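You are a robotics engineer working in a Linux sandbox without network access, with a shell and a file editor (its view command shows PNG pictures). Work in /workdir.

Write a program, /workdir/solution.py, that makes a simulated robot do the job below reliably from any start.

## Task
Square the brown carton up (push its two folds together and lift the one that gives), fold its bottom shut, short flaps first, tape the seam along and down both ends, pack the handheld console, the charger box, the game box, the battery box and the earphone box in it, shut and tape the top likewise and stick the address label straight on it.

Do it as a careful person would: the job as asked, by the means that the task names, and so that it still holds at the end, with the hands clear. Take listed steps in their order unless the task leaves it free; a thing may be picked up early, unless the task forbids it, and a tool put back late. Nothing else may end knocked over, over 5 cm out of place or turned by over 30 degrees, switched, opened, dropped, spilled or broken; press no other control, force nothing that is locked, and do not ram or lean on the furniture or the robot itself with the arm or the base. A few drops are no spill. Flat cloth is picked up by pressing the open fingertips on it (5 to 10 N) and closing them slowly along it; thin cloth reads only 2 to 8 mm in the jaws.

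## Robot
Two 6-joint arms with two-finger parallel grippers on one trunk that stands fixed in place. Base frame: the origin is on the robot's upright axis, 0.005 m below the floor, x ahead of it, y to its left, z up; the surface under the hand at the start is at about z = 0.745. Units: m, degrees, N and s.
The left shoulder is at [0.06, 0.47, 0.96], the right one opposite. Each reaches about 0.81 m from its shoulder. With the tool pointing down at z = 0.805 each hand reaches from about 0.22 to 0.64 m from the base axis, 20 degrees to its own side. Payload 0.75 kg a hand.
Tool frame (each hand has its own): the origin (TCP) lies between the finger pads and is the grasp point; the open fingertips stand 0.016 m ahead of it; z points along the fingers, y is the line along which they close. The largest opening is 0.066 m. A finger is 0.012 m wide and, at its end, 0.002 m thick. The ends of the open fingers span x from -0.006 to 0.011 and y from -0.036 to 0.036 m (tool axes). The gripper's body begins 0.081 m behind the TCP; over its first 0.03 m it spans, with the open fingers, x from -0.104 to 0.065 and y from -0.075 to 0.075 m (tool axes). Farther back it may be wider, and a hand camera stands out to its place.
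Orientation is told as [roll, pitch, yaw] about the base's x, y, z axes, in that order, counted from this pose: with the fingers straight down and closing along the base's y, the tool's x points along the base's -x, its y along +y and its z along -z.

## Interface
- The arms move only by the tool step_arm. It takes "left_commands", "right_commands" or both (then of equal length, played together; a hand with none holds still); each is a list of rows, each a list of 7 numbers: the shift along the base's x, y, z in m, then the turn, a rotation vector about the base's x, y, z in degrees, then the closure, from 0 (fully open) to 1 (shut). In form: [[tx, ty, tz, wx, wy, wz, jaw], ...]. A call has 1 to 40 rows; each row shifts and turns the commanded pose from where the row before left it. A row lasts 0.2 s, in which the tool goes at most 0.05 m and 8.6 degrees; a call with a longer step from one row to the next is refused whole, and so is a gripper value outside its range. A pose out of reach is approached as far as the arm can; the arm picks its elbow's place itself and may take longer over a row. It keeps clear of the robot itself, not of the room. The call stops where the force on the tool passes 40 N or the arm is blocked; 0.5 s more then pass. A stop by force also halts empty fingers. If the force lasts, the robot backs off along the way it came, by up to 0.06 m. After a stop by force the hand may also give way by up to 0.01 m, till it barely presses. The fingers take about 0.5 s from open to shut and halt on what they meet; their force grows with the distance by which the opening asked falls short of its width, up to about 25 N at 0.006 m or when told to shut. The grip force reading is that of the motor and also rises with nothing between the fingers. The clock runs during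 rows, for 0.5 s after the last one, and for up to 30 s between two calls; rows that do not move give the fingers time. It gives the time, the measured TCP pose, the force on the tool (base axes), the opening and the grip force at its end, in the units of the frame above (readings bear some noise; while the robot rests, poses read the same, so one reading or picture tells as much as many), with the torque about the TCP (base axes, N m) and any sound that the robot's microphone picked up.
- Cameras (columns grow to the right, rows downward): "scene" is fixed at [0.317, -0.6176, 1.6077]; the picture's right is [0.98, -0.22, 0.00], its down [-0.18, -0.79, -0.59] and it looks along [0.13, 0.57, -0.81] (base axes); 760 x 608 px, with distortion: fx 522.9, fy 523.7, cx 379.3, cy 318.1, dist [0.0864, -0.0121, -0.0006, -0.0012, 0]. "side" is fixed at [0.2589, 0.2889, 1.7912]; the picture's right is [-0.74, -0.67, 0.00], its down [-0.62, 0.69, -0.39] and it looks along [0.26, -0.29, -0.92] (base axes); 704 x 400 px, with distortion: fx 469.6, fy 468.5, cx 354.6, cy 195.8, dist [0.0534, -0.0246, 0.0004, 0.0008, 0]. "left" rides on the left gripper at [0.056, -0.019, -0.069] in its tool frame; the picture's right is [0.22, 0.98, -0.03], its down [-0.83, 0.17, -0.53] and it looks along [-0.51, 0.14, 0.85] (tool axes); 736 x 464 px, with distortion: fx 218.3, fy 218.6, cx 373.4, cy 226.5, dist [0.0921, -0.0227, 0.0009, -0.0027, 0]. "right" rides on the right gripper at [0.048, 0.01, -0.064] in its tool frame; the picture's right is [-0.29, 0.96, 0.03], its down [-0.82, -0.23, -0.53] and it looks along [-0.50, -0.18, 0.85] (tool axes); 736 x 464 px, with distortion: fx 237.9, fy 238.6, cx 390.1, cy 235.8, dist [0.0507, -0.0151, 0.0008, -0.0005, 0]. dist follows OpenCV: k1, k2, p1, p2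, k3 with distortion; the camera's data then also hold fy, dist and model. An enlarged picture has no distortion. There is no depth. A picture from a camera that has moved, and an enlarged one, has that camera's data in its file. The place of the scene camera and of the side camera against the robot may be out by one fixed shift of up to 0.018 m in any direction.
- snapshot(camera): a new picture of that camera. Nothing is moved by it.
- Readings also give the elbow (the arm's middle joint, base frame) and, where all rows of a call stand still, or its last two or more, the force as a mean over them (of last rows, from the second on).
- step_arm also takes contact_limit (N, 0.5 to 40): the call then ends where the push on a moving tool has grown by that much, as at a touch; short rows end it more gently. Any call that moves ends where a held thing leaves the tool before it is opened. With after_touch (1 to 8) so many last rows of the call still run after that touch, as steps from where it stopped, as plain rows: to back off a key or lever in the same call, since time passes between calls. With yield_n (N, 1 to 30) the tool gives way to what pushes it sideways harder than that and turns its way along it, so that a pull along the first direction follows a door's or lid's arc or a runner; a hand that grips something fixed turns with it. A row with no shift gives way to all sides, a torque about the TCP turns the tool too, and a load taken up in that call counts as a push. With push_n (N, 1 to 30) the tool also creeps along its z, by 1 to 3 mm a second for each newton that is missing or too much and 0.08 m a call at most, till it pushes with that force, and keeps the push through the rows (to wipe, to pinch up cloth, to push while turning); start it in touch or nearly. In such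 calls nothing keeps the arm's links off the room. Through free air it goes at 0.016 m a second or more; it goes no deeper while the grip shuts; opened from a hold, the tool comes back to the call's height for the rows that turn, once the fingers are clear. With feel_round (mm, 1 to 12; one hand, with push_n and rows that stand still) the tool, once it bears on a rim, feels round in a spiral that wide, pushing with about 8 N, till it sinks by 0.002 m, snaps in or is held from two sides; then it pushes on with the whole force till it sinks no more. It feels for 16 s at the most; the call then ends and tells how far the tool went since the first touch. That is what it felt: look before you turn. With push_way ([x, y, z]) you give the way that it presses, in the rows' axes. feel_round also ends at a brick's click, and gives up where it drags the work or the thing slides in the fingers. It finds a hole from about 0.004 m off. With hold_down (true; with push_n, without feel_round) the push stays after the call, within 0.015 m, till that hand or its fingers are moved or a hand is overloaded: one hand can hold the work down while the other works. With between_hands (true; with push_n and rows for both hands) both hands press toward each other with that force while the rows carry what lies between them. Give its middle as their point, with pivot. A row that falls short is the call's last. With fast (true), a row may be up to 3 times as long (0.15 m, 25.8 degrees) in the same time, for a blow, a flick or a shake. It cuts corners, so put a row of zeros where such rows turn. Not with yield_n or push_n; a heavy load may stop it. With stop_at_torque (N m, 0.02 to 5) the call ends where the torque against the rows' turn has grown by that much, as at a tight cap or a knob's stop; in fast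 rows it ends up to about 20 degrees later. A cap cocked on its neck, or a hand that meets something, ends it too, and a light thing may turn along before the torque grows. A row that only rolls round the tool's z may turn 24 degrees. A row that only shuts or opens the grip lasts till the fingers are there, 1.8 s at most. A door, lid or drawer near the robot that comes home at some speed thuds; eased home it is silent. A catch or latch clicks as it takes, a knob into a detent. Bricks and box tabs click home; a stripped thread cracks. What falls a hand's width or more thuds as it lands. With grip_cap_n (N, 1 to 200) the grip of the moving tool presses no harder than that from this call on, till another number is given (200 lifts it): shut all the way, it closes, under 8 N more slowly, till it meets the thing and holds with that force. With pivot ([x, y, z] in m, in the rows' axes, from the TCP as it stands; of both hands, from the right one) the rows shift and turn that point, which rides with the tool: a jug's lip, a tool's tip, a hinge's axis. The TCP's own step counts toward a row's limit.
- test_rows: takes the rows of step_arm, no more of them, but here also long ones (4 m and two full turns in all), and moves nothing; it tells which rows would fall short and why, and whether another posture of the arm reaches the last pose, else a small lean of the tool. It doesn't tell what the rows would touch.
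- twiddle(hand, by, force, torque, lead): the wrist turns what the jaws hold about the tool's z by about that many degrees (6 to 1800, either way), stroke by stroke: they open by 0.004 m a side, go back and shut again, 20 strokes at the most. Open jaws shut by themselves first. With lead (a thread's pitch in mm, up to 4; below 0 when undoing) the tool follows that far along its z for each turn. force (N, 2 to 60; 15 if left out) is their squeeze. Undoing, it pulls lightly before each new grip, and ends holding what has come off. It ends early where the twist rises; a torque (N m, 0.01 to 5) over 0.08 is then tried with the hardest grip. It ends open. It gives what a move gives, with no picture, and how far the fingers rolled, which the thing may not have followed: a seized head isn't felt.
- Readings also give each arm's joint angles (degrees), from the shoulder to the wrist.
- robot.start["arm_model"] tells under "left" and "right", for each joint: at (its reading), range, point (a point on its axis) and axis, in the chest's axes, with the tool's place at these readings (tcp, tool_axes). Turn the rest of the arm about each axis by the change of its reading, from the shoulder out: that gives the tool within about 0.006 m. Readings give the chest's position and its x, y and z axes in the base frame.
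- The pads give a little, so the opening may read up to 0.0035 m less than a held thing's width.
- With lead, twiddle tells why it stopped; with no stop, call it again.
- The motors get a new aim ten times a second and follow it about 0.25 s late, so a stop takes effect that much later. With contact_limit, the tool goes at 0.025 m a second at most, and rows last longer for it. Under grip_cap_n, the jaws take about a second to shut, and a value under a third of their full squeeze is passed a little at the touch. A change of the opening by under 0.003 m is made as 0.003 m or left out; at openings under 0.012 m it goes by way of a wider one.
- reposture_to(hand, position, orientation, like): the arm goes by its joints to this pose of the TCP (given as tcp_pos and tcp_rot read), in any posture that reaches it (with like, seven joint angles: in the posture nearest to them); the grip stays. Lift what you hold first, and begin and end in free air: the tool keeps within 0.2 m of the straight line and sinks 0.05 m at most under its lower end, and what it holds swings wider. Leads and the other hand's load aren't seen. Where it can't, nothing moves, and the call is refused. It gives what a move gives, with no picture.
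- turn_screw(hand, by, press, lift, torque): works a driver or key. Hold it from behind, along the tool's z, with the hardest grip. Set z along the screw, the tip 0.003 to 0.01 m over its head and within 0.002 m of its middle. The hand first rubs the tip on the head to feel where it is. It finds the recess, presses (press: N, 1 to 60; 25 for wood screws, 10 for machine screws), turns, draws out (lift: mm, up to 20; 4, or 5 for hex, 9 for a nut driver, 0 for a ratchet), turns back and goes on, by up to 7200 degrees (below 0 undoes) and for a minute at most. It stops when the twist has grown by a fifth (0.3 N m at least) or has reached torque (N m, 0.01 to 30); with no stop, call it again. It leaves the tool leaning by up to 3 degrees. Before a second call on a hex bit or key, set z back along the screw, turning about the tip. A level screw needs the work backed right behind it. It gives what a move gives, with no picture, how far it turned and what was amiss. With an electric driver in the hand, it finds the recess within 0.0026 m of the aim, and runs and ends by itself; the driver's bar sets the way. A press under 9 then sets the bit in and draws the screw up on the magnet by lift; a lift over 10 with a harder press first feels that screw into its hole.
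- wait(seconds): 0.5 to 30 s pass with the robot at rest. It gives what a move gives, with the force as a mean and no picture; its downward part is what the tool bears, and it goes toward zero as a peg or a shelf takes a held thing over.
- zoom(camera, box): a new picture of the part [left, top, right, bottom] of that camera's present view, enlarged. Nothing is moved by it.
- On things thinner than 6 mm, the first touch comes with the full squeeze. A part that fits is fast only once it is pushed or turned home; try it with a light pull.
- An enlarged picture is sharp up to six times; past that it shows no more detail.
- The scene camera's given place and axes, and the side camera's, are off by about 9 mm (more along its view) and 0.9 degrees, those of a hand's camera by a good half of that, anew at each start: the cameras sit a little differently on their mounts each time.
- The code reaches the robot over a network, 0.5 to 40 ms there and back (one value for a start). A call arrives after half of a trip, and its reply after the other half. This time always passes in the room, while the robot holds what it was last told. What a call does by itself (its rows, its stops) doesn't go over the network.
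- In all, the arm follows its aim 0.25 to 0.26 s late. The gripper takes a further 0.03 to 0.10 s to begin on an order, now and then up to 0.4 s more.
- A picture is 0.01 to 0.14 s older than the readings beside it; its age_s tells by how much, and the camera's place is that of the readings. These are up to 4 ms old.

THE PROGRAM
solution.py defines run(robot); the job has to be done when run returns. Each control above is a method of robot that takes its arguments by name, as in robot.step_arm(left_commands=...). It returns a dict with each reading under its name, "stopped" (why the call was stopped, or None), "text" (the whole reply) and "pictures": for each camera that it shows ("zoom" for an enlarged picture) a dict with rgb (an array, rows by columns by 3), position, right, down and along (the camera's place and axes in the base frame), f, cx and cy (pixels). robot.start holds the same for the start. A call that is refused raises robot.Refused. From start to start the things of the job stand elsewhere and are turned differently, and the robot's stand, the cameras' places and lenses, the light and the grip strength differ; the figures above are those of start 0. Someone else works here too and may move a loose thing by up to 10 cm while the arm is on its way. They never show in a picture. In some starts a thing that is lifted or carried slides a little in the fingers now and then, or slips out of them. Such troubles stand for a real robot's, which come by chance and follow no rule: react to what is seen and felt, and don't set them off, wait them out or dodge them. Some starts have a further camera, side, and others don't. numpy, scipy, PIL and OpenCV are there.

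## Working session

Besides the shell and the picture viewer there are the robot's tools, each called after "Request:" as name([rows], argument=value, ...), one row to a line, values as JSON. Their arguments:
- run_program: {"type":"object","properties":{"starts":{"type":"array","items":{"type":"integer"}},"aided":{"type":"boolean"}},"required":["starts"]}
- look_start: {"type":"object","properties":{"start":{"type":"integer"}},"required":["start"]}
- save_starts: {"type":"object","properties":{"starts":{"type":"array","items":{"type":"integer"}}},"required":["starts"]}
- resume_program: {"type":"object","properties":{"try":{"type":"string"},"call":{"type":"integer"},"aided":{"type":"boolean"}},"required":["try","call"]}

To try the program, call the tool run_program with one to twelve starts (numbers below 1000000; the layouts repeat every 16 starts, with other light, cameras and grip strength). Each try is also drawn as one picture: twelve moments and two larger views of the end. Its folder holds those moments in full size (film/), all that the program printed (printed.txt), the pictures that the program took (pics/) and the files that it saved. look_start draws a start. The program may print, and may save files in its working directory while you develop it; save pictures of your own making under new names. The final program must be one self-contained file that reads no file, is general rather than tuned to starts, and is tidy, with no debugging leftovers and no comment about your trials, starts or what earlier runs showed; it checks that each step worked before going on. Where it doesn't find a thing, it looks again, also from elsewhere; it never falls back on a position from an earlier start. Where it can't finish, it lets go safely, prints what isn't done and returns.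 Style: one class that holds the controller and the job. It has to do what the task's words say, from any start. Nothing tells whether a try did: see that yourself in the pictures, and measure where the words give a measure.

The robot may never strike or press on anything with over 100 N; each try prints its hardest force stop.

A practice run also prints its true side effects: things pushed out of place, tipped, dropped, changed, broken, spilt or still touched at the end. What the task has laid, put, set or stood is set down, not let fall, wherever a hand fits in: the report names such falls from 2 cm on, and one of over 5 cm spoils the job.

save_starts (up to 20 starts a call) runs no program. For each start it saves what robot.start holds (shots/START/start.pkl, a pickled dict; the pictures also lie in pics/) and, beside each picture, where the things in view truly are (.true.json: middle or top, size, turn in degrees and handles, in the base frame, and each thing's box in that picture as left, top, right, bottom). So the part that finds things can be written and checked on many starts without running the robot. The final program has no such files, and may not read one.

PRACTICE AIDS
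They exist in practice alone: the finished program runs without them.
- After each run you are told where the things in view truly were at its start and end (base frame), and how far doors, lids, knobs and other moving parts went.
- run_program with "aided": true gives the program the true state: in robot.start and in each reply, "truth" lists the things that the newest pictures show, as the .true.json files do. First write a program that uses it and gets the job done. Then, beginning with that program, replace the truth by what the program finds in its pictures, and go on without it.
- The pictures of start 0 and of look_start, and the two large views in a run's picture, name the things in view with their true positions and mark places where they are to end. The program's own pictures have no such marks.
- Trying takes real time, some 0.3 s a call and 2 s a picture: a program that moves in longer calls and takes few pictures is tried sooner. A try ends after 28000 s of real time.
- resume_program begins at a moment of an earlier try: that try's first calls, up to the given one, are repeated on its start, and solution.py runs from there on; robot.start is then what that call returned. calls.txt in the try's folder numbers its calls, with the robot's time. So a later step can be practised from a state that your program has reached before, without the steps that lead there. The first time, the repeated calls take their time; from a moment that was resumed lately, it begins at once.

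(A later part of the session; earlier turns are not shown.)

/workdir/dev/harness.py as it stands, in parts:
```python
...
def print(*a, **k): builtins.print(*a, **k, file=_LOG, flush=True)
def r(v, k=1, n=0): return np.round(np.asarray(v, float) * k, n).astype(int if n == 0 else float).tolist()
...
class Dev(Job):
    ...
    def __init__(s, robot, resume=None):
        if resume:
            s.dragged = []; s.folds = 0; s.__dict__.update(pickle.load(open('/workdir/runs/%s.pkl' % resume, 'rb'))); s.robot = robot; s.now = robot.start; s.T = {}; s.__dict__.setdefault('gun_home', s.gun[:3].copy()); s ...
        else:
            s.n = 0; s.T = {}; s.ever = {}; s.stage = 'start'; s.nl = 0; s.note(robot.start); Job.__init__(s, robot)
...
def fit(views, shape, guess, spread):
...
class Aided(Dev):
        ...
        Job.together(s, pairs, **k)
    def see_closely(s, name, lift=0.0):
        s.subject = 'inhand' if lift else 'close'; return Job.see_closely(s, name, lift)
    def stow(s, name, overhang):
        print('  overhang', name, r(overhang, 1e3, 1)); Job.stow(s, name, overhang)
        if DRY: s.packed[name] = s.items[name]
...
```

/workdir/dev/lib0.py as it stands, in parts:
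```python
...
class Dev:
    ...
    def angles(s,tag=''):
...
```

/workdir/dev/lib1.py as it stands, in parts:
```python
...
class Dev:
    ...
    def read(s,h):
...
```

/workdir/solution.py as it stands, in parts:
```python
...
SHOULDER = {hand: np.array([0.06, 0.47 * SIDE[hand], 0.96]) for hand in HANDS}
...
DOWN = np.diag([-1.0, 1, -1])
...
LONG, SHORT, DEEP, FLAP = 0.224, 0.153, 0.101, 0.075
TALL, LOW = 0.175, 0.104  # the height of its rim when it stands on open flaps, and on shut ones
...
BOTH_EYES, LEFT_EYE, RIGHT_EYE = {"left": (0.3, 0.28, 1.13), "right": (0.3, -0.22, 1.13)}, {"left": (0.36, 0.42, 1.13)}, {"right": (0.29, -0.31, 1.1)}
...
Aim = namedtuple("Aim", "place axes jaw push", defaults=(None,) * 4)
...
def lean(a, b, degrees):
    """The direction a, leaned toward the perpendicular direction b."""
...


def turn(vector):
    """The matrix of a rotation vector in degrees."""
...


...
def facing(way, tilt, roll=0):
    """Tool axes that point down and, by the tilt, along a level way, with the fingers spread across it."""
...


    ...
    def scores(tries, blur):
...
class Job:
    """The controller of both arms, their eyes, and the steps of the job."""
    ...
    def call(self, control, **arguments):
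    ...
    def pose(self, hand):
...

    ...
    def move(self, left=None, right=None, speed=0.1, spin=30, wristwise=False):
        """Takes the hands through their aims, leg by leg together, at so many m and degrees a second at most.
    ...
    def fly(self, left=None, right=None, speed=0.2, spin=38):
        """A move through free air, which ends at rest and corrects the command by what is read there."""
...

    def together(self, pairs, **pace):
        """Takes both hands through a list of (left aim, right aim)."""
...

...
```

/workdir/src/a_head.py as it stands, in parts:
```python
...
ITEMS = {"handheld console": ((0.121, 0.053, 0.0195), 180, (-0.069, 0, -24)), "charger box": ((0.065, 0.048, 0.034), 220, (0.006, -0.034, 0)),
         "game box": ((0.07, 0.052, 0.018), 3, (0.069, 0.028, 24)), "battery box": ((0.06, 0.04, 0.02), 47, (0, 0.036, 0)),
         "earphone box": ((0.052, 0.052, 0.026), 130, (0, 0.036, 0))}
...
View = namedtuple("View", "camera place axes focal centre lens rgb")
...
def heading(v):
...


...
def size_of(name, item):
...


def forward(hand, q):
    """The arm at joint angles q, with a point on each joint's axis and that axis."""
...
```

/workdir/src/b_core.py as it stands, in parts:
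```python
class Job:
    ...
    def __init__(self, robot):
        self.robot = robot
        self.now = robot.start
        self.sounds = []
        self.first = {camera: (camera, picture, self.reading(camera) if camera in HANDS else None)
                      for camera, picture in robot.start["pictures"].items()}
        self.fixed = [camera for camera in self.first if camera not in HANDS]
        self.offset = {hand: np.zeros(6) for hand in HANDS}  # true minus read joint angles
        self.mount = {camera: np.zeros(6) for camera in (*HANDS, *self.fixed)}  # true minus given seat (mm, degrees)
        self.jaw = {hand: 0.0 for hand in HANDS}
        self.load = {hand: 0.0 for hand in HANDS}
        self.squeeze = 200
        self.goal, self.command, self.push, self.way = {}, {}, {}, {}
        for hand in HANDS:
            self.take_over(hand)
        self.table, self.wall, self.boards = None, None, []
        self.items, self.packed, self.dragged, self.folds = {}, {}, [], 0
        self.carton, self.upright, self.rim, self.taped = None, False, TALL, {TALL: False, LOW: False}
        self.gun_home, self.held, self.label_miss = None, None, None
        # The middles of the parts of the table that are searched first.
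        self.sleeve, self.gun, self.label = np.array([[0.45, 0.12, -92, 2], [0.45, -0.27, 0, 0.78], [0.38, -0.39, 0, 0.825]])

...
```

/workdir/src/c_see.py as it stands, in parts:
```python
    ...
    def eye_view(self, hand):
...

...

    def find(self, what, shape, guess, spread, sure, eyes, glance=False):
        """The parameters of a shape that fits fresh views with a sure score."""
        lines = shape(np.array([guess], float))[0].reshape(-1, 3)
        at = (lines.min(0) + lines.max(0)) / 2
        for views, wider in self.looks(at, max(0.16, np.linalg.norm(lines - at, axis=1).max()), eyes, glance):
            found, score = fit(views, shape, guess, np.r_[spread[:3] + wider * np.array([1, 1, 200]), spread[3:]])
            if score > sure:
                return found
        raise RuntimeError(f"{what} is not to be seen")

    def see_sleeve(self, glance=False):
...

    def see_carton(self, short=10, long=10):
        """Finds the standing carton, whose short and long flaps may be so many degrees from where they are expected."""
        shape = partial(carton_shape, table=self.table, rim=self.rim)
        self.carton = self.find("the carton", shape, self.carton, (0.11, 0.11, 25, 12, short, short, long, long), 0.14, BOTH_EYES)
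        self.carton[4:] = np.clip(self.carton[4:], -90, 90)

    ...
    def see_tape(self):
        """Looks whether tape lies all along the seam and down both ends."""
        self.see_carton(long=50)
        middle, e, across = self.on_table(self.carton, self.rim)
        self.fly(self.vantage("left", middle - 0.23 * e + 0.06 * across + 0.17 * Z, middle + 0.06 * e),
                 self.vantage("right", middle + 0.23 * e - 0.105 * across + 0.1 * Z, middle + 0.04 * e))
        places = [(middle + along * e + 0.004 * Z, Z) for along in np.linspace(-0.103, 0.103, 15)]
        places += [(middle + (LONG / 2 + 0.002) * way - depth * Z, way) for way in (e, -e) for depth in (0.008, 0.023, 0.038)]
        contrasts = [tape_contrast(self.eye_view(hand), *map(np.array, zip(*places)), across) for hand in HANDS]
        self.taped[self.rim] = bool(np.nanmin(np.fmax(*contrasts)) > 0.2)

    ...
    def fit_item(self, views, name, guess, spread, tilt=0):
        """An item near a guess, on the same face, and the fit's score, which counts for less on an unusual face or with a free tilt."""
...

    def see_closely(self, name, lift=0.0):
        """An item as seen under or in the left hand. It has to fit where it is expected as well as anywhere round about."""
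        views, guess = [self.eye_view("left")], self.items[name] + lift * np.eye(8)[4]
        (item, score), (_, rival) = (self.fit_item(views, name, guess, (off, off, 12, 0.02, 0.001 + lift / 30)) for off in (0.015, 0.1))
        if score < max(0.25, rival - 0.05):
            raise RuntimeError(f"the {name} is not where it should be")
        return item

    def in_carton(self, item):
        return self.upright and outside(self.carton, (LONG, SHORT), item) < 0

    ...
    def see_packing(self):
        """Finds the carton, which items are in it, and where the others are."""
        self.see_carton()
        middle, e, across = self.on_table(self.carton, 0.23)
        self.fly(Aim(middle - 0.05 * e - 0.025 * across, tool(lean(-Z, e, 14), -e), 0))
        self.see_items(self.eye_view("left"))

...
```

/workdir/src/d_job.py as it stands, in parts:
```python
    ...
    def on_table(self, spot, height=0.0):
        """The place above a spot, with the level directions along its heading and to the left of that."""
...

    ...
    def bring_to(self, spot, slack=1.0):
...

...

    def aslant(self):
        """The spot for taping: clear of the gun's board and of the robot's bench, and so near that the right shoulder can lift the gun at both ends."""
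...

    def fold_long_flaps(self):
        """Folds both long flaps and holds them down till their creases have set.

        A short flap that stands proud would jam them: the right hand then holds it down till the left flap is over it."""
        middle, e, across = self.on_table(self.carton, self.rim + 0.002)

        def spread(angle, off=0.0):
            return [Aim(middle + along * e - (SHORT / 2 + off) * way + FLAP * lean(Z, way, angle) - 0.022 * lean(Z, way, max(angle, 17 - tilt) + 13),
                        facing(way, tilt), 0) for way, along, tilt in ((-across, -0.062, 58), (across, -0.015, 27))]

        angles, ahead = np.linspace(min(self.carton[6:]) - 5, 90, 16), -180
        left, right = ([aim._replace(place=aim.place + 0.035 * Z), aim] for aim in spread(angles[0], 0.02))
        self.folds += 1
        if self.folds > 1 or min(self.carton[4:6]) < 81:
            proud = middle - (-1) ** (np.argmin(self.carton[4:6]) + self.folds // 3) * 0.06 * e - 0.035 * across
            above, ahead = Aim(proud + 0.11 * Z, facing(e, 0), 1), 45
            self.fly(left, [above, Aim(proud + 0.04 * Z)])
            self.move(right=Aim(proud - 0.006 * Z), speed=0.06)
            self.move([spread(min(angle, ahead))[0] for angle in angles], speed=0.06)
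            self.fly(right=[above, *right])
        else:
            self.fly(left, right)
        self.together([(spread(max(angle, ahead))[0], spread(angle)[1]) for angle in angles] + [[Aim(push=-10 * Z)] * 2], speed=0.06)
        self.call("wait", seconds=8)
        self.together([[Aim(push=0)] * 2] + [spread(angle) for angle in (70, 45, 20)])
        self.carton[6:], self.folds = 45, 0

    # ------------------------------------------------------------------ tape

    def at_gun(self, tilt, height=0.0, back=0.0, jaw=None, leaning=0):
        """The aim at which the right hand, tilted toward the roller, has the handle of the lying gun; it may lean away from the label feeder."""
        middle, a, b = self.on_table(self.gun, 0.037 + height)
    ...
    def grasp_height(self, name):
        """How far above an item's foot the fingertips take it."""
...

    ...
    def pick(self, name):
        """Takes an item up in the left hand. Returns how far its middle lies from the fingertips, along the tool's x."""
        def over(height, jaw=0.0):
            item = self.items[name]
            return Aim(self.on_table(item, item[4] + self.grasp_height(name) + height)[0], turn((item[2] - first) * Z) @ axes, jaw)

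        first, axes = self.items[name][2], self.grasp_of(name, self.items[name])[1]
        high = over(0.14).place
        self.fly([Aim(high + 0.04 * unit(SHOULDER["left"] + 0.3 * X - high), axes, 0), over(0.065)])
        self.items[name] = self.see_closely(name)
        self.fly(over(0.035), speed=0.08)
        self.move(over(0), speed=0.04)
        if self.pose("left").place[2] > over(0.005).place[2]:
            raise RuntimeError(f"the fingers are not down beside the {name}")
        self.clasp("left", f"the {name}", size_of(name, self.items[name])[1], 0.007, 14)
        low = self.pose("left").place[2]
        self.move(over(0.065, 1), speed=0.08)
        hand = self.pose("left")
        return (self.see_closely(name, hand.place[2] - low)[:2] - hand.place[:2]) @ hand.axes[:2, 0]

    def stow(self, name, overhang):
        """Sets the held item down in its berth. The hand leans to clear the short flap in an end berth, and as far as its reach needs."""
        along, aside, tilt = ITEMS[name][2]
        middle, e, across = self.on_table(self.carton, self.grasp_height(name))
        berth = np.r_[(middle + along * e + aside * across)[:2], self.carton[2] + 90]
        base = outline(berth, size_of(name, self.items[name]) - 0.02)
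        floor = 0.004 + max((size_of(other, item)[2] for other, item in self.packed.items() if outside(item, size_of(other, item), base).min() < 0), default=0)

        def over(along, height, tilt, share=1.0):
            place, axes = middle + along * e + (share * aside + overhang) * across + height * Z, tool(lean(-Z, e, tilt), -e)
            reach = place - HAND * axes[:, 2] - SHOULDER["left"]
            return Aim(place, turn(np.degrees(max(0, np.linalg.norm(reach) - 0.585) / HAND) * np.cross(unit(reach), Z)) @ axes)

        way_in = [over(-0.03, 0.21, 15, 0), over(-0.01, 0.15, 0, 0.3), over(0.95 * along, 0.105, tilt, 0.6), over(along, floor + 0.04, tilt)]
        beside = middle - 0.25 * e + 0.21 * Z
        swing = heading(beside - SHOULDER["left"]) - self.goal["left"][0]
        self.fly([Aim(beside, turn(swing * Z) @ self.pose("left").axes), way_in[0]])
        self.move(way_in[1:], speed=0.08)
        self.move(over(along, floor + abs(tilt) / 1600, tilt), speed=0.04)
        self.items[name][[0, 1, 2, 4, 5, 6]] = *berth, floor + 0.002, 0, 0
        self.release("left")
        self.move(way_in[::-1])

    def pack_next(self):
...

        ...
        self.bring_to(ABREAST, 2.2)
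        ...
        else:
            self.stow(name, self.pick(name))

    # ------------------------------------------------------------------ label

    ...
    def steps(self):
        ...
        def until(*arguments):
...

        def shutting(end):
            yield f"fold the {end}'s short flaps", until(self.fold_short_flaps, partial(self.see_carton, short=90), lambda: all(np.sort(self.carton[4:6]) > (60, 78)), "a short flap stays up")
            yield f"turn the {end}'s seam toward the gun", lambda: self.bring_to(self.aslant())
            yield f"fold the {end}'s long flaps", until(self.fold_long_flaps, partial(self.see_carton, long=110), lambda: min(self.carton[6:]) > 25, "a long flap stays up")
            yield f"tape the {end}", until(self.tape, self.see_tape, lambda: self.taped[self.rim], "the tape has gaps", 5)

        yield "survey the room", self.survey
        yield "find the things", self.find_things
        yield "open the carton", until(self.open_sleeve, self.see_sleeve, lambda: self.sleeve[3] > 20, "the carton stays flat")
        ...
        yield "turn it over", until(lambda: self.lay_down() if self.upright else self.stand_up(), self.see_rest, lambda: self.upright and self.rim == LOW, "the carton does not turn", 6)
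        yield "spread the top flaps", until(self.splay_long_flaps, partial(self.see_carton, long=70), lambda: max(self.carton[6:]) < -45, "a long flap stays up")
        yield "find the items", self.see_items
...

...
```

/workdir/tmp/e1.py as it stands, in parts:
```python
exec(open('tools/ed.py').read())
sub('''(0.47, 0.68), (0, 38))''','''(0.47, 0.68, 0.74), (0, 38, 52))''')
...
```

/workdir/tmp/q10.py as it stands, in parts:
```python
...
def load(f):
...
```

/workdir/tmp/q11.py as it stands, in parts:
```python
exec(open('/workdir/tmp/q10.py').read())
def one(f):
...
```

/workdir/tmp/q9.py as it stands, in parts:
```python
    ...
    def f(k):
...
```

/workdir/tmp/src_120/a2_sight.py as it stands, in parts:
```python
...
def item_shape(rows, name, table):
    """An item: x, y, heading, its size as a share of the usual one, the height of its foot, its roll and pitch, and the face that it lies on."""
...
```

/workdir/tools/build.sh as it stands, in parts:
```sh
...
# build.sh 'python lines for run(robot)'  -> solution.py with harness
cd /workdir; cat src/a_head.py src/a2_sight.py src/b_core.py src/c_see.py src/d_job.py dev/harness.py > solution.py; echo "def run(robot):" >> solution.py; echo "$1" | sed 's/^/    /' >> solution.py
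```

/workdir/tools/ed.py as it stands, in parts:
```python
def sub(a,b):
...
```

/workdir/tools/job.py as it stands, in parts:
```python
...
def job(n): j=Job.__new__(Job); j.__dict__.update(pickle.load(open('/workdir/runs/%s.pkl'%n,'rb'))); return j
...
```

```bash
cd /workdir && sed -n '/def roll_tape(self)/,/def leave_gun/p' src/d_job.py; sed -n '/def stick_label(self)/,/the whole job/p' src/d_job.py; cat > tmp/q12.py <<'E'
exec(open('/workdir/tmp/q10.py').read())
def one(f):
    d=pickle.load(open(f,'rb'))
    if d['state'].get('subject')!='inhand' or len(d['views'])!=1: return
    a=forward('left',d['q']['left']); tb=d['state']['table']
    v=View(*d['views'][0]); v=v._replace(rgb=cv2.imdecode(v.rgb,1))
    name=min((n for n in ITEMS if n in d['ever']),key=lambda n:np.linalg.norm(d['ever'][n]['centre']-a.place)); t=d['ever'][name]
    sc=t['size'][0]/ITEMS[name][0][0]; g=np.array([*a.place[:2],heading(a.axes[:,0]),sc,0,0,0,0]); size=size_of(name,g)
    g[4]=a.place[2]-tb-max(.006,size[2]-.016)
    M=np.zeros((3,8)); M[:2,:2]=a.axes[:2,:2].T; M[2,4]=1
    shape=lambda rows:item_shape(g+rows@M,name,tb)
    o,s=fit([v],shape,np.zeros(3),(size[0]/2,.003,.004))
    return name[:3],r(o,1e3),round(float(s),2)
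R=[x for x in Pool(2).imap(one,sorted(glob.glob('/workdir/runs/126*/look_*_pack.pkl'))) if x]
for n in ITEMS: print(n,*['%s/%.2f'%(str(o).replace(' ',''),s) for m,o,s in R if m==n[:3]])
E
python3 tmp/q12.py
```

```text
    def roll_tape(self):
        """Rolls tape up the far end, along the seam and down the near end, while the left hand holds the flaps shut."""
        middle, e, across = self.on_table(self.carton, self.rim + 0.006)
        astride, aside = middle - 0.05 * e, middle - 0.045 * e + 0.057 * across
        self.fly(Aim(astride + 0.08 * Z, facing(e, 35), 0), self.rolling(0.14, -0.01, -45))
        self.move([Aim(astride + 0.02 * Z), Aim(astride, push=-14 * Z)], speed=0.06)
        pace = dict(speed=0.04, spin=20)
        self.move([Aim(), Aim(push=6 * e - 14 * Z)], [self.rolling(0.127, -0.016, -58), self.rolling(0.125, -0.016, -58, -7 * e)], **pace)
        self.move(right=self.rolling(0.125, -0.05, -58, -7 * e), **pace)
        self.move(right=[self.rolling(0.125, -0.05, -45, -6 * e), self.rolling(0.125, 0.004, -45, -6 * e)], **pace)
        self.move(Aim(push=-14 * Z), [self.rolling(0.128, 0.006, -40), self.rolling(0.125, 0.028, -20), self.rolling(0.092, 0.026, 8)], **pace)
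        self.move(right=[self.rolling(0.092, 0.016, 10), self.rolling(0.092, 0.016, 10, -8 * Z)], **pace)
        self.move(right=self.rolling(0.112, 0.016, 10, -7 * Z), **pace)
        self.move(right=[self.rolling(0.114, 0.026, 10), self.rolling(0.092, 0.026, 10), self.rolling(0.092, 0.016, 10, -8 * Z)], **pace)
        self.move(right=self.rolling(0.05, 0.016, 10, -8 * Z), **pace)
        self.move(Aim(astride + 0.03 * Z, push=0), speed=0.05)
        self.fly(Aim(aside + 0.03 * Z, facing(lean(across, -e, 25), -35), 0.4))
        self.move([Aim(aside + 0.003 * Z), Aim(aside, push=-15 * Z)], speed=0.05)
        self.move(right=[self.rolling(-0.06, 0.016, 15, -8 * Z), self.rolling(-0.095, 0.016, 22, -8 * Z)], **pace)
        self.move(right=[self.rolling(-0.12, 0.016, 28, -7 * Z), self.rolling(-0.134, 0.006, 42), self.rolling(-0.135, -0.022, 54)], **pace)
        self.move(Aim(push=-7 * e - 16 * Z), self.rolling(-0.125, -0.024, 56, 7 * e), **pace)
        self.move(right=self.rolling(-0.125, -0.004, 56, 7 * e), **pace)
        self.move(right=[self.rolling(-0.135, -0.004, 54), self.rolling(-0.135, -0.018, 56), self.rolling(-0.125, -0.02, 58, 7 * e)], **pace)
        self.move(right=self.rolling(-0.125, -0.05, 58, 7 * e), **pace)
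        self.move(right=[self.rolling(-0.125, -0.052, 45, 6 * e), self.rolling(-0.127, -0.052, 33, 4 * e)], **pace)
        self.move(Aim(push=-14 * Z), self.rolling(-0.15, -0.05, 33), **pace)
        self.carton[4:] = 90

    def leave_gun(self, tilt):
    def stick_label(self):
        """Lays the label along the seam, holds it with the left hand while the right lets go, and presses it down all over."""
        def see():
            self.label_miss = self.see_label_at(0.18, 22)

        self.bring_to((0.445, 0.01, -67))
        self.achieve(self.fetch_label, see, lambda: self.label_miss is not None, "the label does not come off its feeder")
        swing = np.array([0, 0.002, 2.7])  # as the drooping label flattens out
        spot, (middle, e, _) = self.label_spot() - self.label_miss - swing, self.on_table(self.label_spot(), self.rim + 0.005)
        self.fly(Aim(middle + 0.04 * e + 0.11 * Z, facing(e, 30), 0.3), self.at_label(spot, 0.17, 6))
        self.move(right=self.at_label(spot, 0.12, 6), speed=0.03)
        self.move([Aim(middle + 0.04 * e), Aim(push=-6 * Z)], speed=0.05)
        self.grip("right", 0.85)
        self.move(right=self.at_label(spot, 0.122, 6, 0.04), speed=0.02)
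        self.fly(right=[self.at_label(spot, 0.14, 20, 0.06), self.at_label(spot + [0, -0.15, 0], 0.22, 45, 0.06)])
        for jaw, first in ((0.2, 0.048), (0.7, -0.048)):
            for along in np.linspace(first, -first, 7):
                self.move([self.shifted("left", 0.012 * Z), Aim(middle + along * e + 0.012 * Z, jaw=jaw), Aim(middle + along * e), Aim(push=-8 * Z)], speed=0.06)
        self.move(self.shifted("left", 0.06 * Z))
        self.see_carton(0, 0)
        miss = self.see_label_at(self.rim + 0.003, 0)
        if miss is None or abs(miss[2]) > 6:
            raise RuntimeError("the label does not lie straight on the carton")

    # ------------------------------------------------------------------ the whole job
handheld console [0,2,1]/0.45 [0,0,0]/0.52 [-1,0,-2]/0.52 [-1,1,-3]/0.54 [-2,1,-1]/0.54 [-5,-1,-2]/0.52 [-4,1,-4]/0.48 [-3,1,-2]/0.47 [-1,1,-3]/0.48
charger box [0,2,4]/0.53 [-1,0,-2]/0.60 [-1,0,0]/0.58 [-2,1,1]/0.55 [-1,0,2]/0.65 [-3,0,-3]/0.54 [16,1,-1]/0.41 [-3,0,-1]/0.58 [1,0,2]/0.56
game box [1,0,4]/0.48 [-1,0,1]/0.49 [2,0,2]/0.58 [0,1,0]/0.53 [0,-1,4]/0.57 [-1,-1,-1]/0.53 [-1,0,1]/0.52 [1,0,2]/0.57 [1,-1,-1]/0.56
battery box [1,0,3]/0.58 [-1,0,-1]/0.49 [-2,0,1]/0.54 [1,1,4]/0.46 [1,1,0]/0.53 [1,-1,4]/0.57 [0,-1,-1]/0.54 [-2,0,2]/0.56 [-2,0,2]/0.58
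earphone box [-2,1,2]/0.48 [0,0,0]/0.55 [-1,0,0]/0.60 [-3,1,2]/0.56 [0,-1,1]/0.58 [-1,0,1]/0.57 [-3,0,-2]/0.52 [-2,0,0]/0.56 [1,0,3]/0.55
```

```bash
cd /workdir && python3 - <<'E'
exec(open('tools/ed.py').read())
import re
s=open('src/d_job.py').read()
a=s[s.index('    def fold_long_flaps(self):'):s.index('    # ------------------------------------------------------------------ tape')]
sub(a,'''    def fold_long_flaps(self):
        """Folds both long flaps at once and holds them down till their creases have set.

        A short flap that an item has kept from setting would jam them. Then the left one goes first, while the right hand pins that flap."""
        self.bring_to(self.aslant(), 1.4)
        middle, e, across = self.on_table(self.carton, self.rim + 0.002)

        def spread(angle, off=0.0):
            return [Aim(middle + along * e - (SHORT / 2 + off) * way + FLAP * lean(Z, way, angle) - 0.022 * lean(Z, way, max(angle, 17 - tilt) + 13),
                        facing(way, tilt), 0) for way, along, tilt in ((-across, -0.062, 58), (across, -0.015, 27))]

        first = max(min(self.carton[6:]), -65) - 5
        left, right = ([aim._replace(place=aim.place + 0.035 * Z), aim] for aim in spread(first, 0.02))
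        strokes = [spread(angle) for angle in np.linspace(first, 90, 16)] + [[Aim(push=-10 * Z)] * 2]
        self.top_folds += self.rim == LOW
        if self.top_folds > (min(self.carton[4:6]) > 78):
            pin = middle - (-1) ** (np.argmin(self.carton[4:6]) + self.top_folds // 3) * 0.096 * e - 0.035 * across
            above = Aim(pin + 0.11 * Z, facing(e, 0), 1, 0)
            self.fly(left, [above, Aim(pin + 0.03 * Z)])
            self.move(right=[Aim(pin), Aim(push=-20 * Z)], speed=0.05)
            self.move([aim for aim, _ in strokes], speed=0.06)
            self.fly(right=[above, *right])
            self.move(right=[aim for _, aim in strokes], speed=0.06)
        else:
            self.fly(left, right)
            self.together(strokes, speed=0.06)
        self.call("wait", seconds=8)
        self.together([[Aim(push=0)] * 2] + [spread(angle) for angle in (70, 45, 20)])
        self.carton[4:] = 87, 87, 48, 48

''')
sub('self.dragged, self.folds =','self.dragged, self.top_folds =')
sub('s.folds = 0','s.top_folds = 0')
sub(''' Returns how far its middle lies from the fingertips, along the tool's x."""''','"""')
sub('''        low = self.pose("left").place[2]
        self.move(over(0.065, 1), speed=0.08)
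        hand = self.pose("left")
        return (self.see_closely(name, hand.place[2] - low)[:2] - hand.place[:2]) @ hand.axes[:2, 0]

    def stow(self, name, overhang):
''','''        self.move(over(0.065, 1), speed=0.08)

    def stow(self, name):
''')
sub('''        self.items[name] = self.see_closely(name)
''','''        self.see_closely(name)
''')
sub('''            self.stow(name, self.pick(name))
''','''            self.pick(name)
            self.stow(name)
''')
sub('''        way_in = [over(-0.03, 0.21, 15, 0), over(-0.01, 0.15, 0, 0.3), over(0.95 * along, 0.105, tilt, 0.6), over(along, floor + 0.04, tilt)]
        beside = middle - 0.25 * e + 0.21 * Z
        swing = heading(beside - SHOULDER["left"]) - self.goal["left"][0]
        self.fly([Aim(beside, turn(swing * Z) @ self.pose("left").axes), way_in[0]])
''','''        beside, overhang = middle - 0.25 * e + 0.21 * Z, 0
        swing = heading(beside - SHOULDER["left"]) - self.goal["left"][0]
        self.fly([Aim(beside, turn(swing * Z) @ self.pose("left").axes), over(-0.03, 0.21, 15, 0)])
        overhang = self.see_overhang(name)
        way_in = [over(-0.03, 0.21, 15, 0), over(-0.01, 0.15, 0, 0.3), over(0.95 * along, 0.105, tilt, 0.6), over(along, floor + 0.04, tilt)]
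''')
s=open('src/c_see.py').read()
sub(s[s.index('    def see_closely('):s.index('    def in_carton(')],'''    def see_closely(self, name):
        """Finds an item under the left hand. It has to fit there as well as anywhere round about."""
        views = [self.eye_view("left")]
        (item, score), (_, rival) = (self.fit_item(views, name, self.items[name], (off, off, 12, 0.02, 0.001)) for off in (0.015, 0.1))
        if score < max(0.25, rival - 0.05):
            raise RuntimeError(f"the {name} is no longer where it was")
        self.items[name] = item

    def see_overhang(self, name):
        """How far the middle of the held item clearly lies from the fingertips, along the tool's x."""
        item, views = self.items[name], [self.eye_view("left")]
        body = [part[0] @ DOWN for part in item_shape(item[None] * [0, 0, 0, 1, 0, 0, 0, 1], name, -self.grasp_height(name))]
        shape = partial(loose_shape, body, *self.pose("left")[:2])
        (_, centred), (found, score) = (fit(views, shape, np.zeros(6), (off, 0.003, 0.004, 0, 0, 0)) for off in (0.004, 0.4 * size_of(name, item)[0]))
        return found[0] if score > centred + 0.05 else 0

''')
sub('''    def find(self, what, shape, guess, spread, sure, eyes, glance=False):
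        """The parameters of a shape that fits fresh views with a sure score."""''','''    def find(self, what, shape, guess, spread, sure, eyes, glance=False, rivals=()):
        """The parameters of a shape that fits fresh views with a sure score. Rivals are other guesses for single parameters."""''')
sub('''spread[3:]])
            if score > sure:''','''spread[3:]])
            for index, value in rivals:
                rival = fit(views, shape, np.r_[found[:index], value, found[index + 1:]], np.r_[np.divide(spread[:4], 10), spread[4:]])
                found, score = max((found, score), rival, key=lambda fitted: fitted[1])
            if score > sure:''')
sub('''    def see_carton(self, short=10, long=10):
        """Finds the standing carton, whose short and long flaps may be so many degrees from where they are expected."""
        shape = partial(carton_shape, table=self.table, rim=self.rim)
        self.carton = self.find("the carton", shape, self.carton, (0.11, 0.11, 25, 12, short, short, long, long), 0.14, BOTH_EYES)
''','''    def see_carton(self, short=(), long=()):
        """Finds the standing carton, whose short and long flaps stand as expected or near one of the given angles."""
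        shape = partial(carton_shape, table=self.table, rim=self.rim)
        rivals = [(index, angle) for index, angles in enumerate((short, short, long, long), 4) for angle in angles]
        self.carton = self.find("the carton", shape, self.carton, (0.11, 0.11, 25, 12, 10, 10, 12, 12), 0.14, BOTH_EYES, rivals=rivals)
''')
sub('self.see_carton(long=50)','self.see_carton(long=(48, 70, 90))')
sub('self.see_carton(0, 0)','self.see_carton()')
sub('''            yield f"fold the {end}'s short flaps", until(self.fold_short_flaps, partial(self.see_carton, short=90), lambda''','''            yield f"fold the {end}'s short flaps", until(self.fold_short_flaps, see_short, lambda''')
sub('partial(self.see_carton, long=110)','see_long')
sub('partial(self.see_carton, long=70)','see_long')
sub('''        yield "survey the room", self.survey
''','''        see_short, see_long = partial(self.see_carton, short=range(0, 90, 20)), partial(self.see_carton, long=range(-60, 60, 22))
        yield "survey the room", self.survey
''')
sub('''    def see_closely(s, name, lift=0.0):
        s.subject = 'inhand' if lift else 'close'; return Job.see_closely(s, name, lift)
    def stow(s, name, overhang):
        print('  overhang', name, r(overhang, 1e3, 1)); Job.stow(s, name, overhang)''','''    def see_overhang(s, name):
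        s.subject = 'inhand'; o = Job.see_overhang(s, name); print('  overhang', name, scores(), r(o, 1e3, 1)); return o
    def stow(s, name):
        Job.stow(s, name)''')
E
tools/dd.sh nothing; python3 tmp/q9.py b | cut -c1-100; cp tmp/solution_120.py solution.py
cat > tmp/q13.py <<'E'
exec(open('/workdir/tmp/q10.py').read())
def one(f):
    d=pickle.load(open(f,'rb'))
    if d['state'].get('subject')!='inhand' or len(d['views'])!=1: return
    a=forward('left',d['q']['left']); v=View(*d['views'][0]); v=v._replace(rgb=cv2.imdecode(v.rgb,1))
    name=min((n for n in ITEMS if n in d['ever']),key=lambda n:np.linalg.norm(d['ever'][n]['centre']-a.place))
    j=job(f[14:].split('/')[0]+'/pack'); j.eye_view=lambda h:v; o=[]
    for sh in (0,.01,-.01,.02,-.02):
        j.pose=lambda h:a._replace(place=a.place-sh*a.axes[:,0]); o.append(r(j.see_overhang(name),1e3))
    return name[:3],o
R=[x for x in Pool(2).imap(one,sorted(glob.glob('/workdir/runs/126*/look_*_pack.pkl'))) if x]
for n in ITEMS: print(n,*[str(o).replace(' ','') for m,o in R if m==n[:3]])
E
python3 tmp/q13.py
```

```text
0 [(9, 'right', 5), (9, 'right', 5), (9, 'right', 5)] [  0.4    -0.053 -39.947]
1 [(7, 'right', 5), (7, 'right', 5), (7, 'right', 5)] [  0.399  -0.055 -40.11 ]
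2 [(10, 'right', 5), (10, 'right', 5), (10, 'right', 5)] [  0.4    -0.054 -40.047]
3 [(9, 'right', 5), (9, 'right', 5), (9, 'right', 5)] [  0.4    -0.056 -39.911]
4 [(9, 'right', 5), (9, 'right', 5), (9, 'right', 5)] [  0.399  -0.054 -39.042]
5 [(9, 'right', 5), (9, 'right', 5), (9, 'right', 5)] [  0.401  -0.056 -39.002]
6 [(8, 'right', 5), (8, 'right', 5), (8, 'right', 5)] [  0.364  -0.027 -34.667]
7 [(8, 'right', 5), (8, 'right', 5), (8, 'right', 5)] [  0.399  -0.054 -39.128]
8 [(9, 'right', 5), (9, 'right', 5), (9, 'right', 5)] [  0.372  -0.034 -35.675]
9 [(8, 'right', 5), (8, 'right', 5), (8, 'right', 5)] [  0.388  -0.046 -37.78 ]
10 [(7, 'right', 5), (7, 'right', 5), (7, 'right', 5)] [  0.388  -0.046 -38.838]
11 [(6, 'right', 5), (6, 'right', 5), (6, 'right', 5)] [  0.376  -0.041 -35.588]
12 [(9, 'right', 5), (9, 'right', 5), (9, 'right', 5)] [  0.36   -0.001 -32.638]
13 [(8, 'right', 5), (8, 'right', 5), (8, 'right', 5)] [  0.376  -0.036 -37.544]
14 [(6, 'right', 5), (6, 'right', 5), (6, 'right', 5)] [  0.391  -0.048 -39.329]
15 [(8, 'right', 5), (8, 'right', 5), (8, 'right', 5)] [  0.364  -0.029 -34.733]
handheld console [0,11,-10,19,-20] [0,10,-9,20,-20] [0,7,-10,17,-20] [0,11,-9,21,-19] [0,9,-12,18,-22] [0,0,-14,16,-24] [0,7,-14,17,-23] [0,8,-12,18,-21] [0,9,-12,18,-21]
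charger box [0,9,-11,19,-21] [0,8,-12,18,-22] [0,8,-12,18,-22] [0,8,-12,18,-22] [0,8,-12,18,-22] [0,7,-13,17,-23] [0,9,-11,19,-21] [0,7,-13,17,-22] [0,11,-9,21,-19]
game box [0,10,-10,20,-20] [0,8,-12,18,-21] [0,11,-9,21,-19] [0,10,-10,20,-20] [0,11,-10,20,-20] [0,8,-12,18,-22] [0,8,-11,18,-22] [0,10,-10,19,-21] [0,10,-11,19,-21]
battery box [0,8,-12,18,-22] [0,8,-12,18,-21] [0,6,-14,16,-24] [0,10,-10,20,-20] [0,9,-10,19,-20] [0,10,-10,20,-20] [0,9,-11,19,-21] [0,6,-13,16,-23] [0,8,-12,17,-23]
earphone box [0,7,-13,17,-20] [0,9,-11,19,-20] [0,8,-12,17,-22] [0,6,-14,17,-20] [0,9,-11,19,-20] [0,8,-12,18,-20] [0,7,-13,17,-21] [0,8,-12,18,-21] [0,11,-10,20,-20]
```

```bash
cd /workdir && ls && wc -l src/*.py dev/harness.py && cat tools/final.sh tools/build.sh tools/res.sh tools/dd.sh && diff -r src tmp/src_120 | head -400
```

```text
__pycache__
dev
pics
runs
shots
solution.py
src
start0
tmp
tools
   210 src/a2_sight.py
   252 src/a_head.py
   257 src/b_core.py
   191 src/c_see.py
   611 src/d_job.py
   202 dev/harness.py
  1723 total
#!/bin/bash
cd /workdir; cat src/a_head.py src/a2_sight.py src/b_core.py src/c_see.py src/d_job.py > solution.py; printf '\n\ndef run(robot):\n    Job(robot).run()\n' >> solution.py; python3 -m py_compile solution.py && wc -l solution.py
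#!/bin/bash
# build.sh 'python lines for run(robot)'  -> solution.py with harness
cd /workdir; cat src/a_head.py src/a2_sight.py src/b_core.py src/c_see.py src/d_job.py dev/harness.py > solution.py; echo "def run(robot):" >> solution.py; echo "$1" | sed 's/^/    /' >> solution.py
#!/bin/bash
# res.sh RUN STAGE [LAST] : build for resuming; prints call number
cd /workdir; L=None; [ -n "$3" ] && L="'$3'"; tools/build.sh "s=Aided(robot,'$1/$2'); s.chunk=${CHUNK:-0}; ${PRE:-pass}; drive(s,chain(s),'$2',$L,[n for n,_ in chain(s)])"; grep "== $2 " runs/$1/log.txt
#!/bin/bash
# dd.sh 'stage regex' starts... : dry runs, chosen stages only
cd /workdir; P=$1; shift; tools/build.sh "s=Aided(robot); drive(s,chain(s),None,None,[n for n,_ in chain(s)][2:])"
for s in "$@"; do T=${T:-11.2} python3 tools/dry2.py $s | grep -E "^($P|!!|.*Error)" | sed -E 's/ gap=[0-9@]*//; s/[0-9]+f:lfingC[09]@[279]%//g; s/ +/ /g' | grep -Ev "^[a-z0-9]+ ?$" | sed "s/^/$s: /" | cut -c1-220; done
diff -r src/b_core.py tmp/src_120/b_core.py
21c21
<         self.items, self.packed, self.dragged, self.top_folds = {}, {}, [], 0
---
>         self.items, self.packed, self.dragged = {}, {}, []
diff -r src/c_see.py tmp/src_120/c_see.py
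53,54c53,54
<     def find(self, what, shape, guess, spread, sure, eyes, glance=False, rivals=()):
<         """The parameters of a shape that fits fresh views with a sure score. Rivals are other guesses for single parameters."""
---
>     def find(self, what, shape, guess, spread, sure, eyes, glance=False):
>         """The parameters of a shape that fits fresh views with a sure score."""
59,61d58
<             for index, value in rivals:
<                 rival = fit(views, shape, np.r_[found[:index], value, found[index + 1:]], np.r_[np.divide(spread[:4], 10), spread[4:]])
<                 found, score = max((found, score), rival, key=lambda fitted: fitted[1])
70,71c67,68
<     def see_carton(self, short=(), long=()):
<         """Finds the standing carton, whose short and long flaps stand as expected or near one of the given angles."""
---
>     def see_carton(self, short=10, long=10):
>         """Finds the standing carton, whose short and long flaps may be so many degrees from where they are expected."""
73,74c70
<         rivals = [(index, angle) for index, angles in enumerate((short, short, long, long), 4) for angle in angles]
<         self.carton = self.find("the carton", shape, self.carton, (0.11, 0.11, 25, 12, 10, 10, 12, 12), 0.14, BOTH_EYES, rivals=rivals)
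---
>         self.carton = self.find("the carton", shape, self.carton, (0.11, 0.11, 25, 12, short, short, long, long), 0.14, BOTH_EYES)
95c91
<         self.see_carton(long=(48, 70, 90))
---
>         self.see_carton(long=50)
116,131d111
< 
<     def see_closely(self, name):
<         """Finds an item under the left hand. It has to fit there as well as anywhere round about."""
<         views = [self.eye_view("left")]
<         (item, score), (_, rival) = (self.fit_item(views, name, self.items[name], (off, off, 12, 0.02, 0.001)) for off in (0.015, 0.1))
<         if score < max(0.25, rival - 0.05):
<             raise RuntimeError(f"the {name} is no longer where it was")
<         self.items[name] = item
< 
<     def see_overhang(self, name):
<         """How far the middle of the held item clearly lies from the fingertips, along the tool's x."""
<         item, views = self.items[name], [self.eye_view("left")]
<         body = [part[0] @ DOWN for part in item_shape(item[None] * [0, 0, 0, 1, 0, 0, 0, 1], name, -self.grasp_height(name))]
<         shape = partial(loose_shape, body, *self.pose("left")[:2])
<         (_, centred), (found, score) = (fit(views, shape, np.zeros(6), (off, 0.003, 0.004, 0, 0, 0)) for off in (0.004, 0.4 * size_of(name, item)[0]))
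<         return found[0] if score > centred + 0.05 else 0
diff -r src/d_job.py tmp/src_120/d_job.py
213,216c213
<         """Folds both long flaps at once and holds them down till their creases have set.
< 
<         A short flap that an item has kept from setting would jam them. Then the left one goes first, while the right hand pins that flap."""
<         self.bring_to(self.aslant(), 1.4)
---
>         """Folds both long flaps at once and holds them down till their creases have set."""
223,237c220,222
<         first = max(min(self.carton[6:]), -65) - 5
<         left, right = ([aim._replace(place=aim.place + 0.035 * Z), aim] for aim in spread(first, 0.02))
<         strokes = [spread(angle) for angle in np.linspace(first, 90, 16)] + [[Aim(push=-10 * Z)] * 2]
<         self.top_folds += self.rim == LOW
<         if self.top_folds > (min(self.carton[4:6]) > 78):
<             pin = middle - (-1) ** (np.argmin(self.carton[4:6]) + self.top_folds // 3) * 0.096 * e - 0.035 * across
<             above = Aim(pin + 0.11 * Z, facing(e, 0), 1, 0)
<             self.fly(left, [above, Aim(pin + 0.03 * Z)])
<             self.move(right=[Aim(pin), Aim(push=-20 * Z)], speed=0.05)
<             self.move([aim for aim, _ in strokes], speed=0.06)
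<             self.fly(right=[above, *right])
<             self.move(right=[aim for _, aim in strokes], speed=0.06)
<         else:
<             self.fly(left, right)
<             self.together(strokes, speed=0.06)
---
>         first = min(self.carton[6:]) - 5
>         self.fly(*[[aim._replace(place=aim.place + 0.035 * Z), aim] for aim in spread(first, 0.02)])
>         self.together([spread(angle) for angle in np.linspace(first, 90, 16)] + [[Aim(push=-10 * Z)] * 2], speed=0.06)
240c225
<         self.carton[4:] = 87, 87, 48, 48
---
>         self.carton[6:] = 45
472c457,459
<         self.see_closely(name)
---
>         self.items[name], score = self.fit_item([self.eye_view("left")], name, self.items[name], (0.015, 0.015, 12, 0.02, 0.001))
>         if score < 0.25:
>             raise RuntimeError(f"the {name} is no longer where it was")
481c468
<         """Sets the held item down in its berth. The hand leans to clear the short flap in an end berth, and as far as its reach needs."""
---
>         """Sets the held item down in its berth. In an end berth the hand leans, to clear the short flap."""
489,491c476
<             place, axes = middle + along * e + (share * aside + overhang) * across + height * Z, tool(lean(-Z, e, tilt), -e)
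<             reach = place - HAND * axes[:, 2] - SHOULDER["left"]
<             return Aim(place, turn(np.degrees(max(0, np.linalg.norm(reach) - 0.585) / HAND) * np.cross(unit(reach), Z)) @ axes)
---
>             return Aim(middle + along * e + share * aside * across + height * Z, tool(lean(-Z, e, tilt), -e))
493,496d477
<         beside, overhang = middle - 0.25 * e + 0.21 * Z, 0
<         swing = heading(beside - SHOULDER["left"]) - self.goal["left"][0]
<         self.fly([Aim(beside, turn(swing * Z) @ self.pose("left").axes), over(-0.03, 0.21, 15, 0)])
<         overhang = self.see_overhang(name)
497a479,481
>         beside = middle - 0.25 * e + 0.21 * Z
>         swing = heading(beside - SHOULDER["left"]) - self.goal["left"][0]
>         self.fly([Aim(beside, turn(swing * Z) @ self.pose("left").axes), way_in[0]])
569c553
<         self.see_carton()
---
>         self.see_carton(0, 0)
582c566
<             yield f"fold the {end}'s short flaps", until(self.fold_short_flaps, see_short, lambda: all(np.sort(self.carton[4:6]) > (60, 78)), "a short flap stays up")
---
>             yield f"fold the {end}'s short flaps", until(self.fold_short_flaps, partial(self.see_carton, short=90), lambda: min(self.carton[4:6]) > 70, "a short flap stays up")
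584c568
<             yield f"fold the {end}'s long flaps", until(self.fold_long_flaps, see_long, lambda: min(self.carton[6:]) > 25, "a long flap stays up")
---
>             yield f"fold the {end}'s long flaps", until(self.fold_long_flaps, partial(self.see_carton, long=110), lambda: min(self.carton[6:]) > 25, "a long flap stays up")
587d570
<         see_short, see_long = partial(self.see_carton, short=range(0, 90, 20)), partial(self.see_carton, long=range(-60, 60, 22))
595c578
<         yield "spread the top flaps", until(self.splay_long_flaps, see_long, lambda: max(self.carton[6:]) < -45, "a long flap stays up")
---
>         yield "spread the top flaps", until(self.splay_long_flaps, partial(self.see_carton, long=70), lambda: max(self.carton[6:]) < -45, "a long flap stays up")
```

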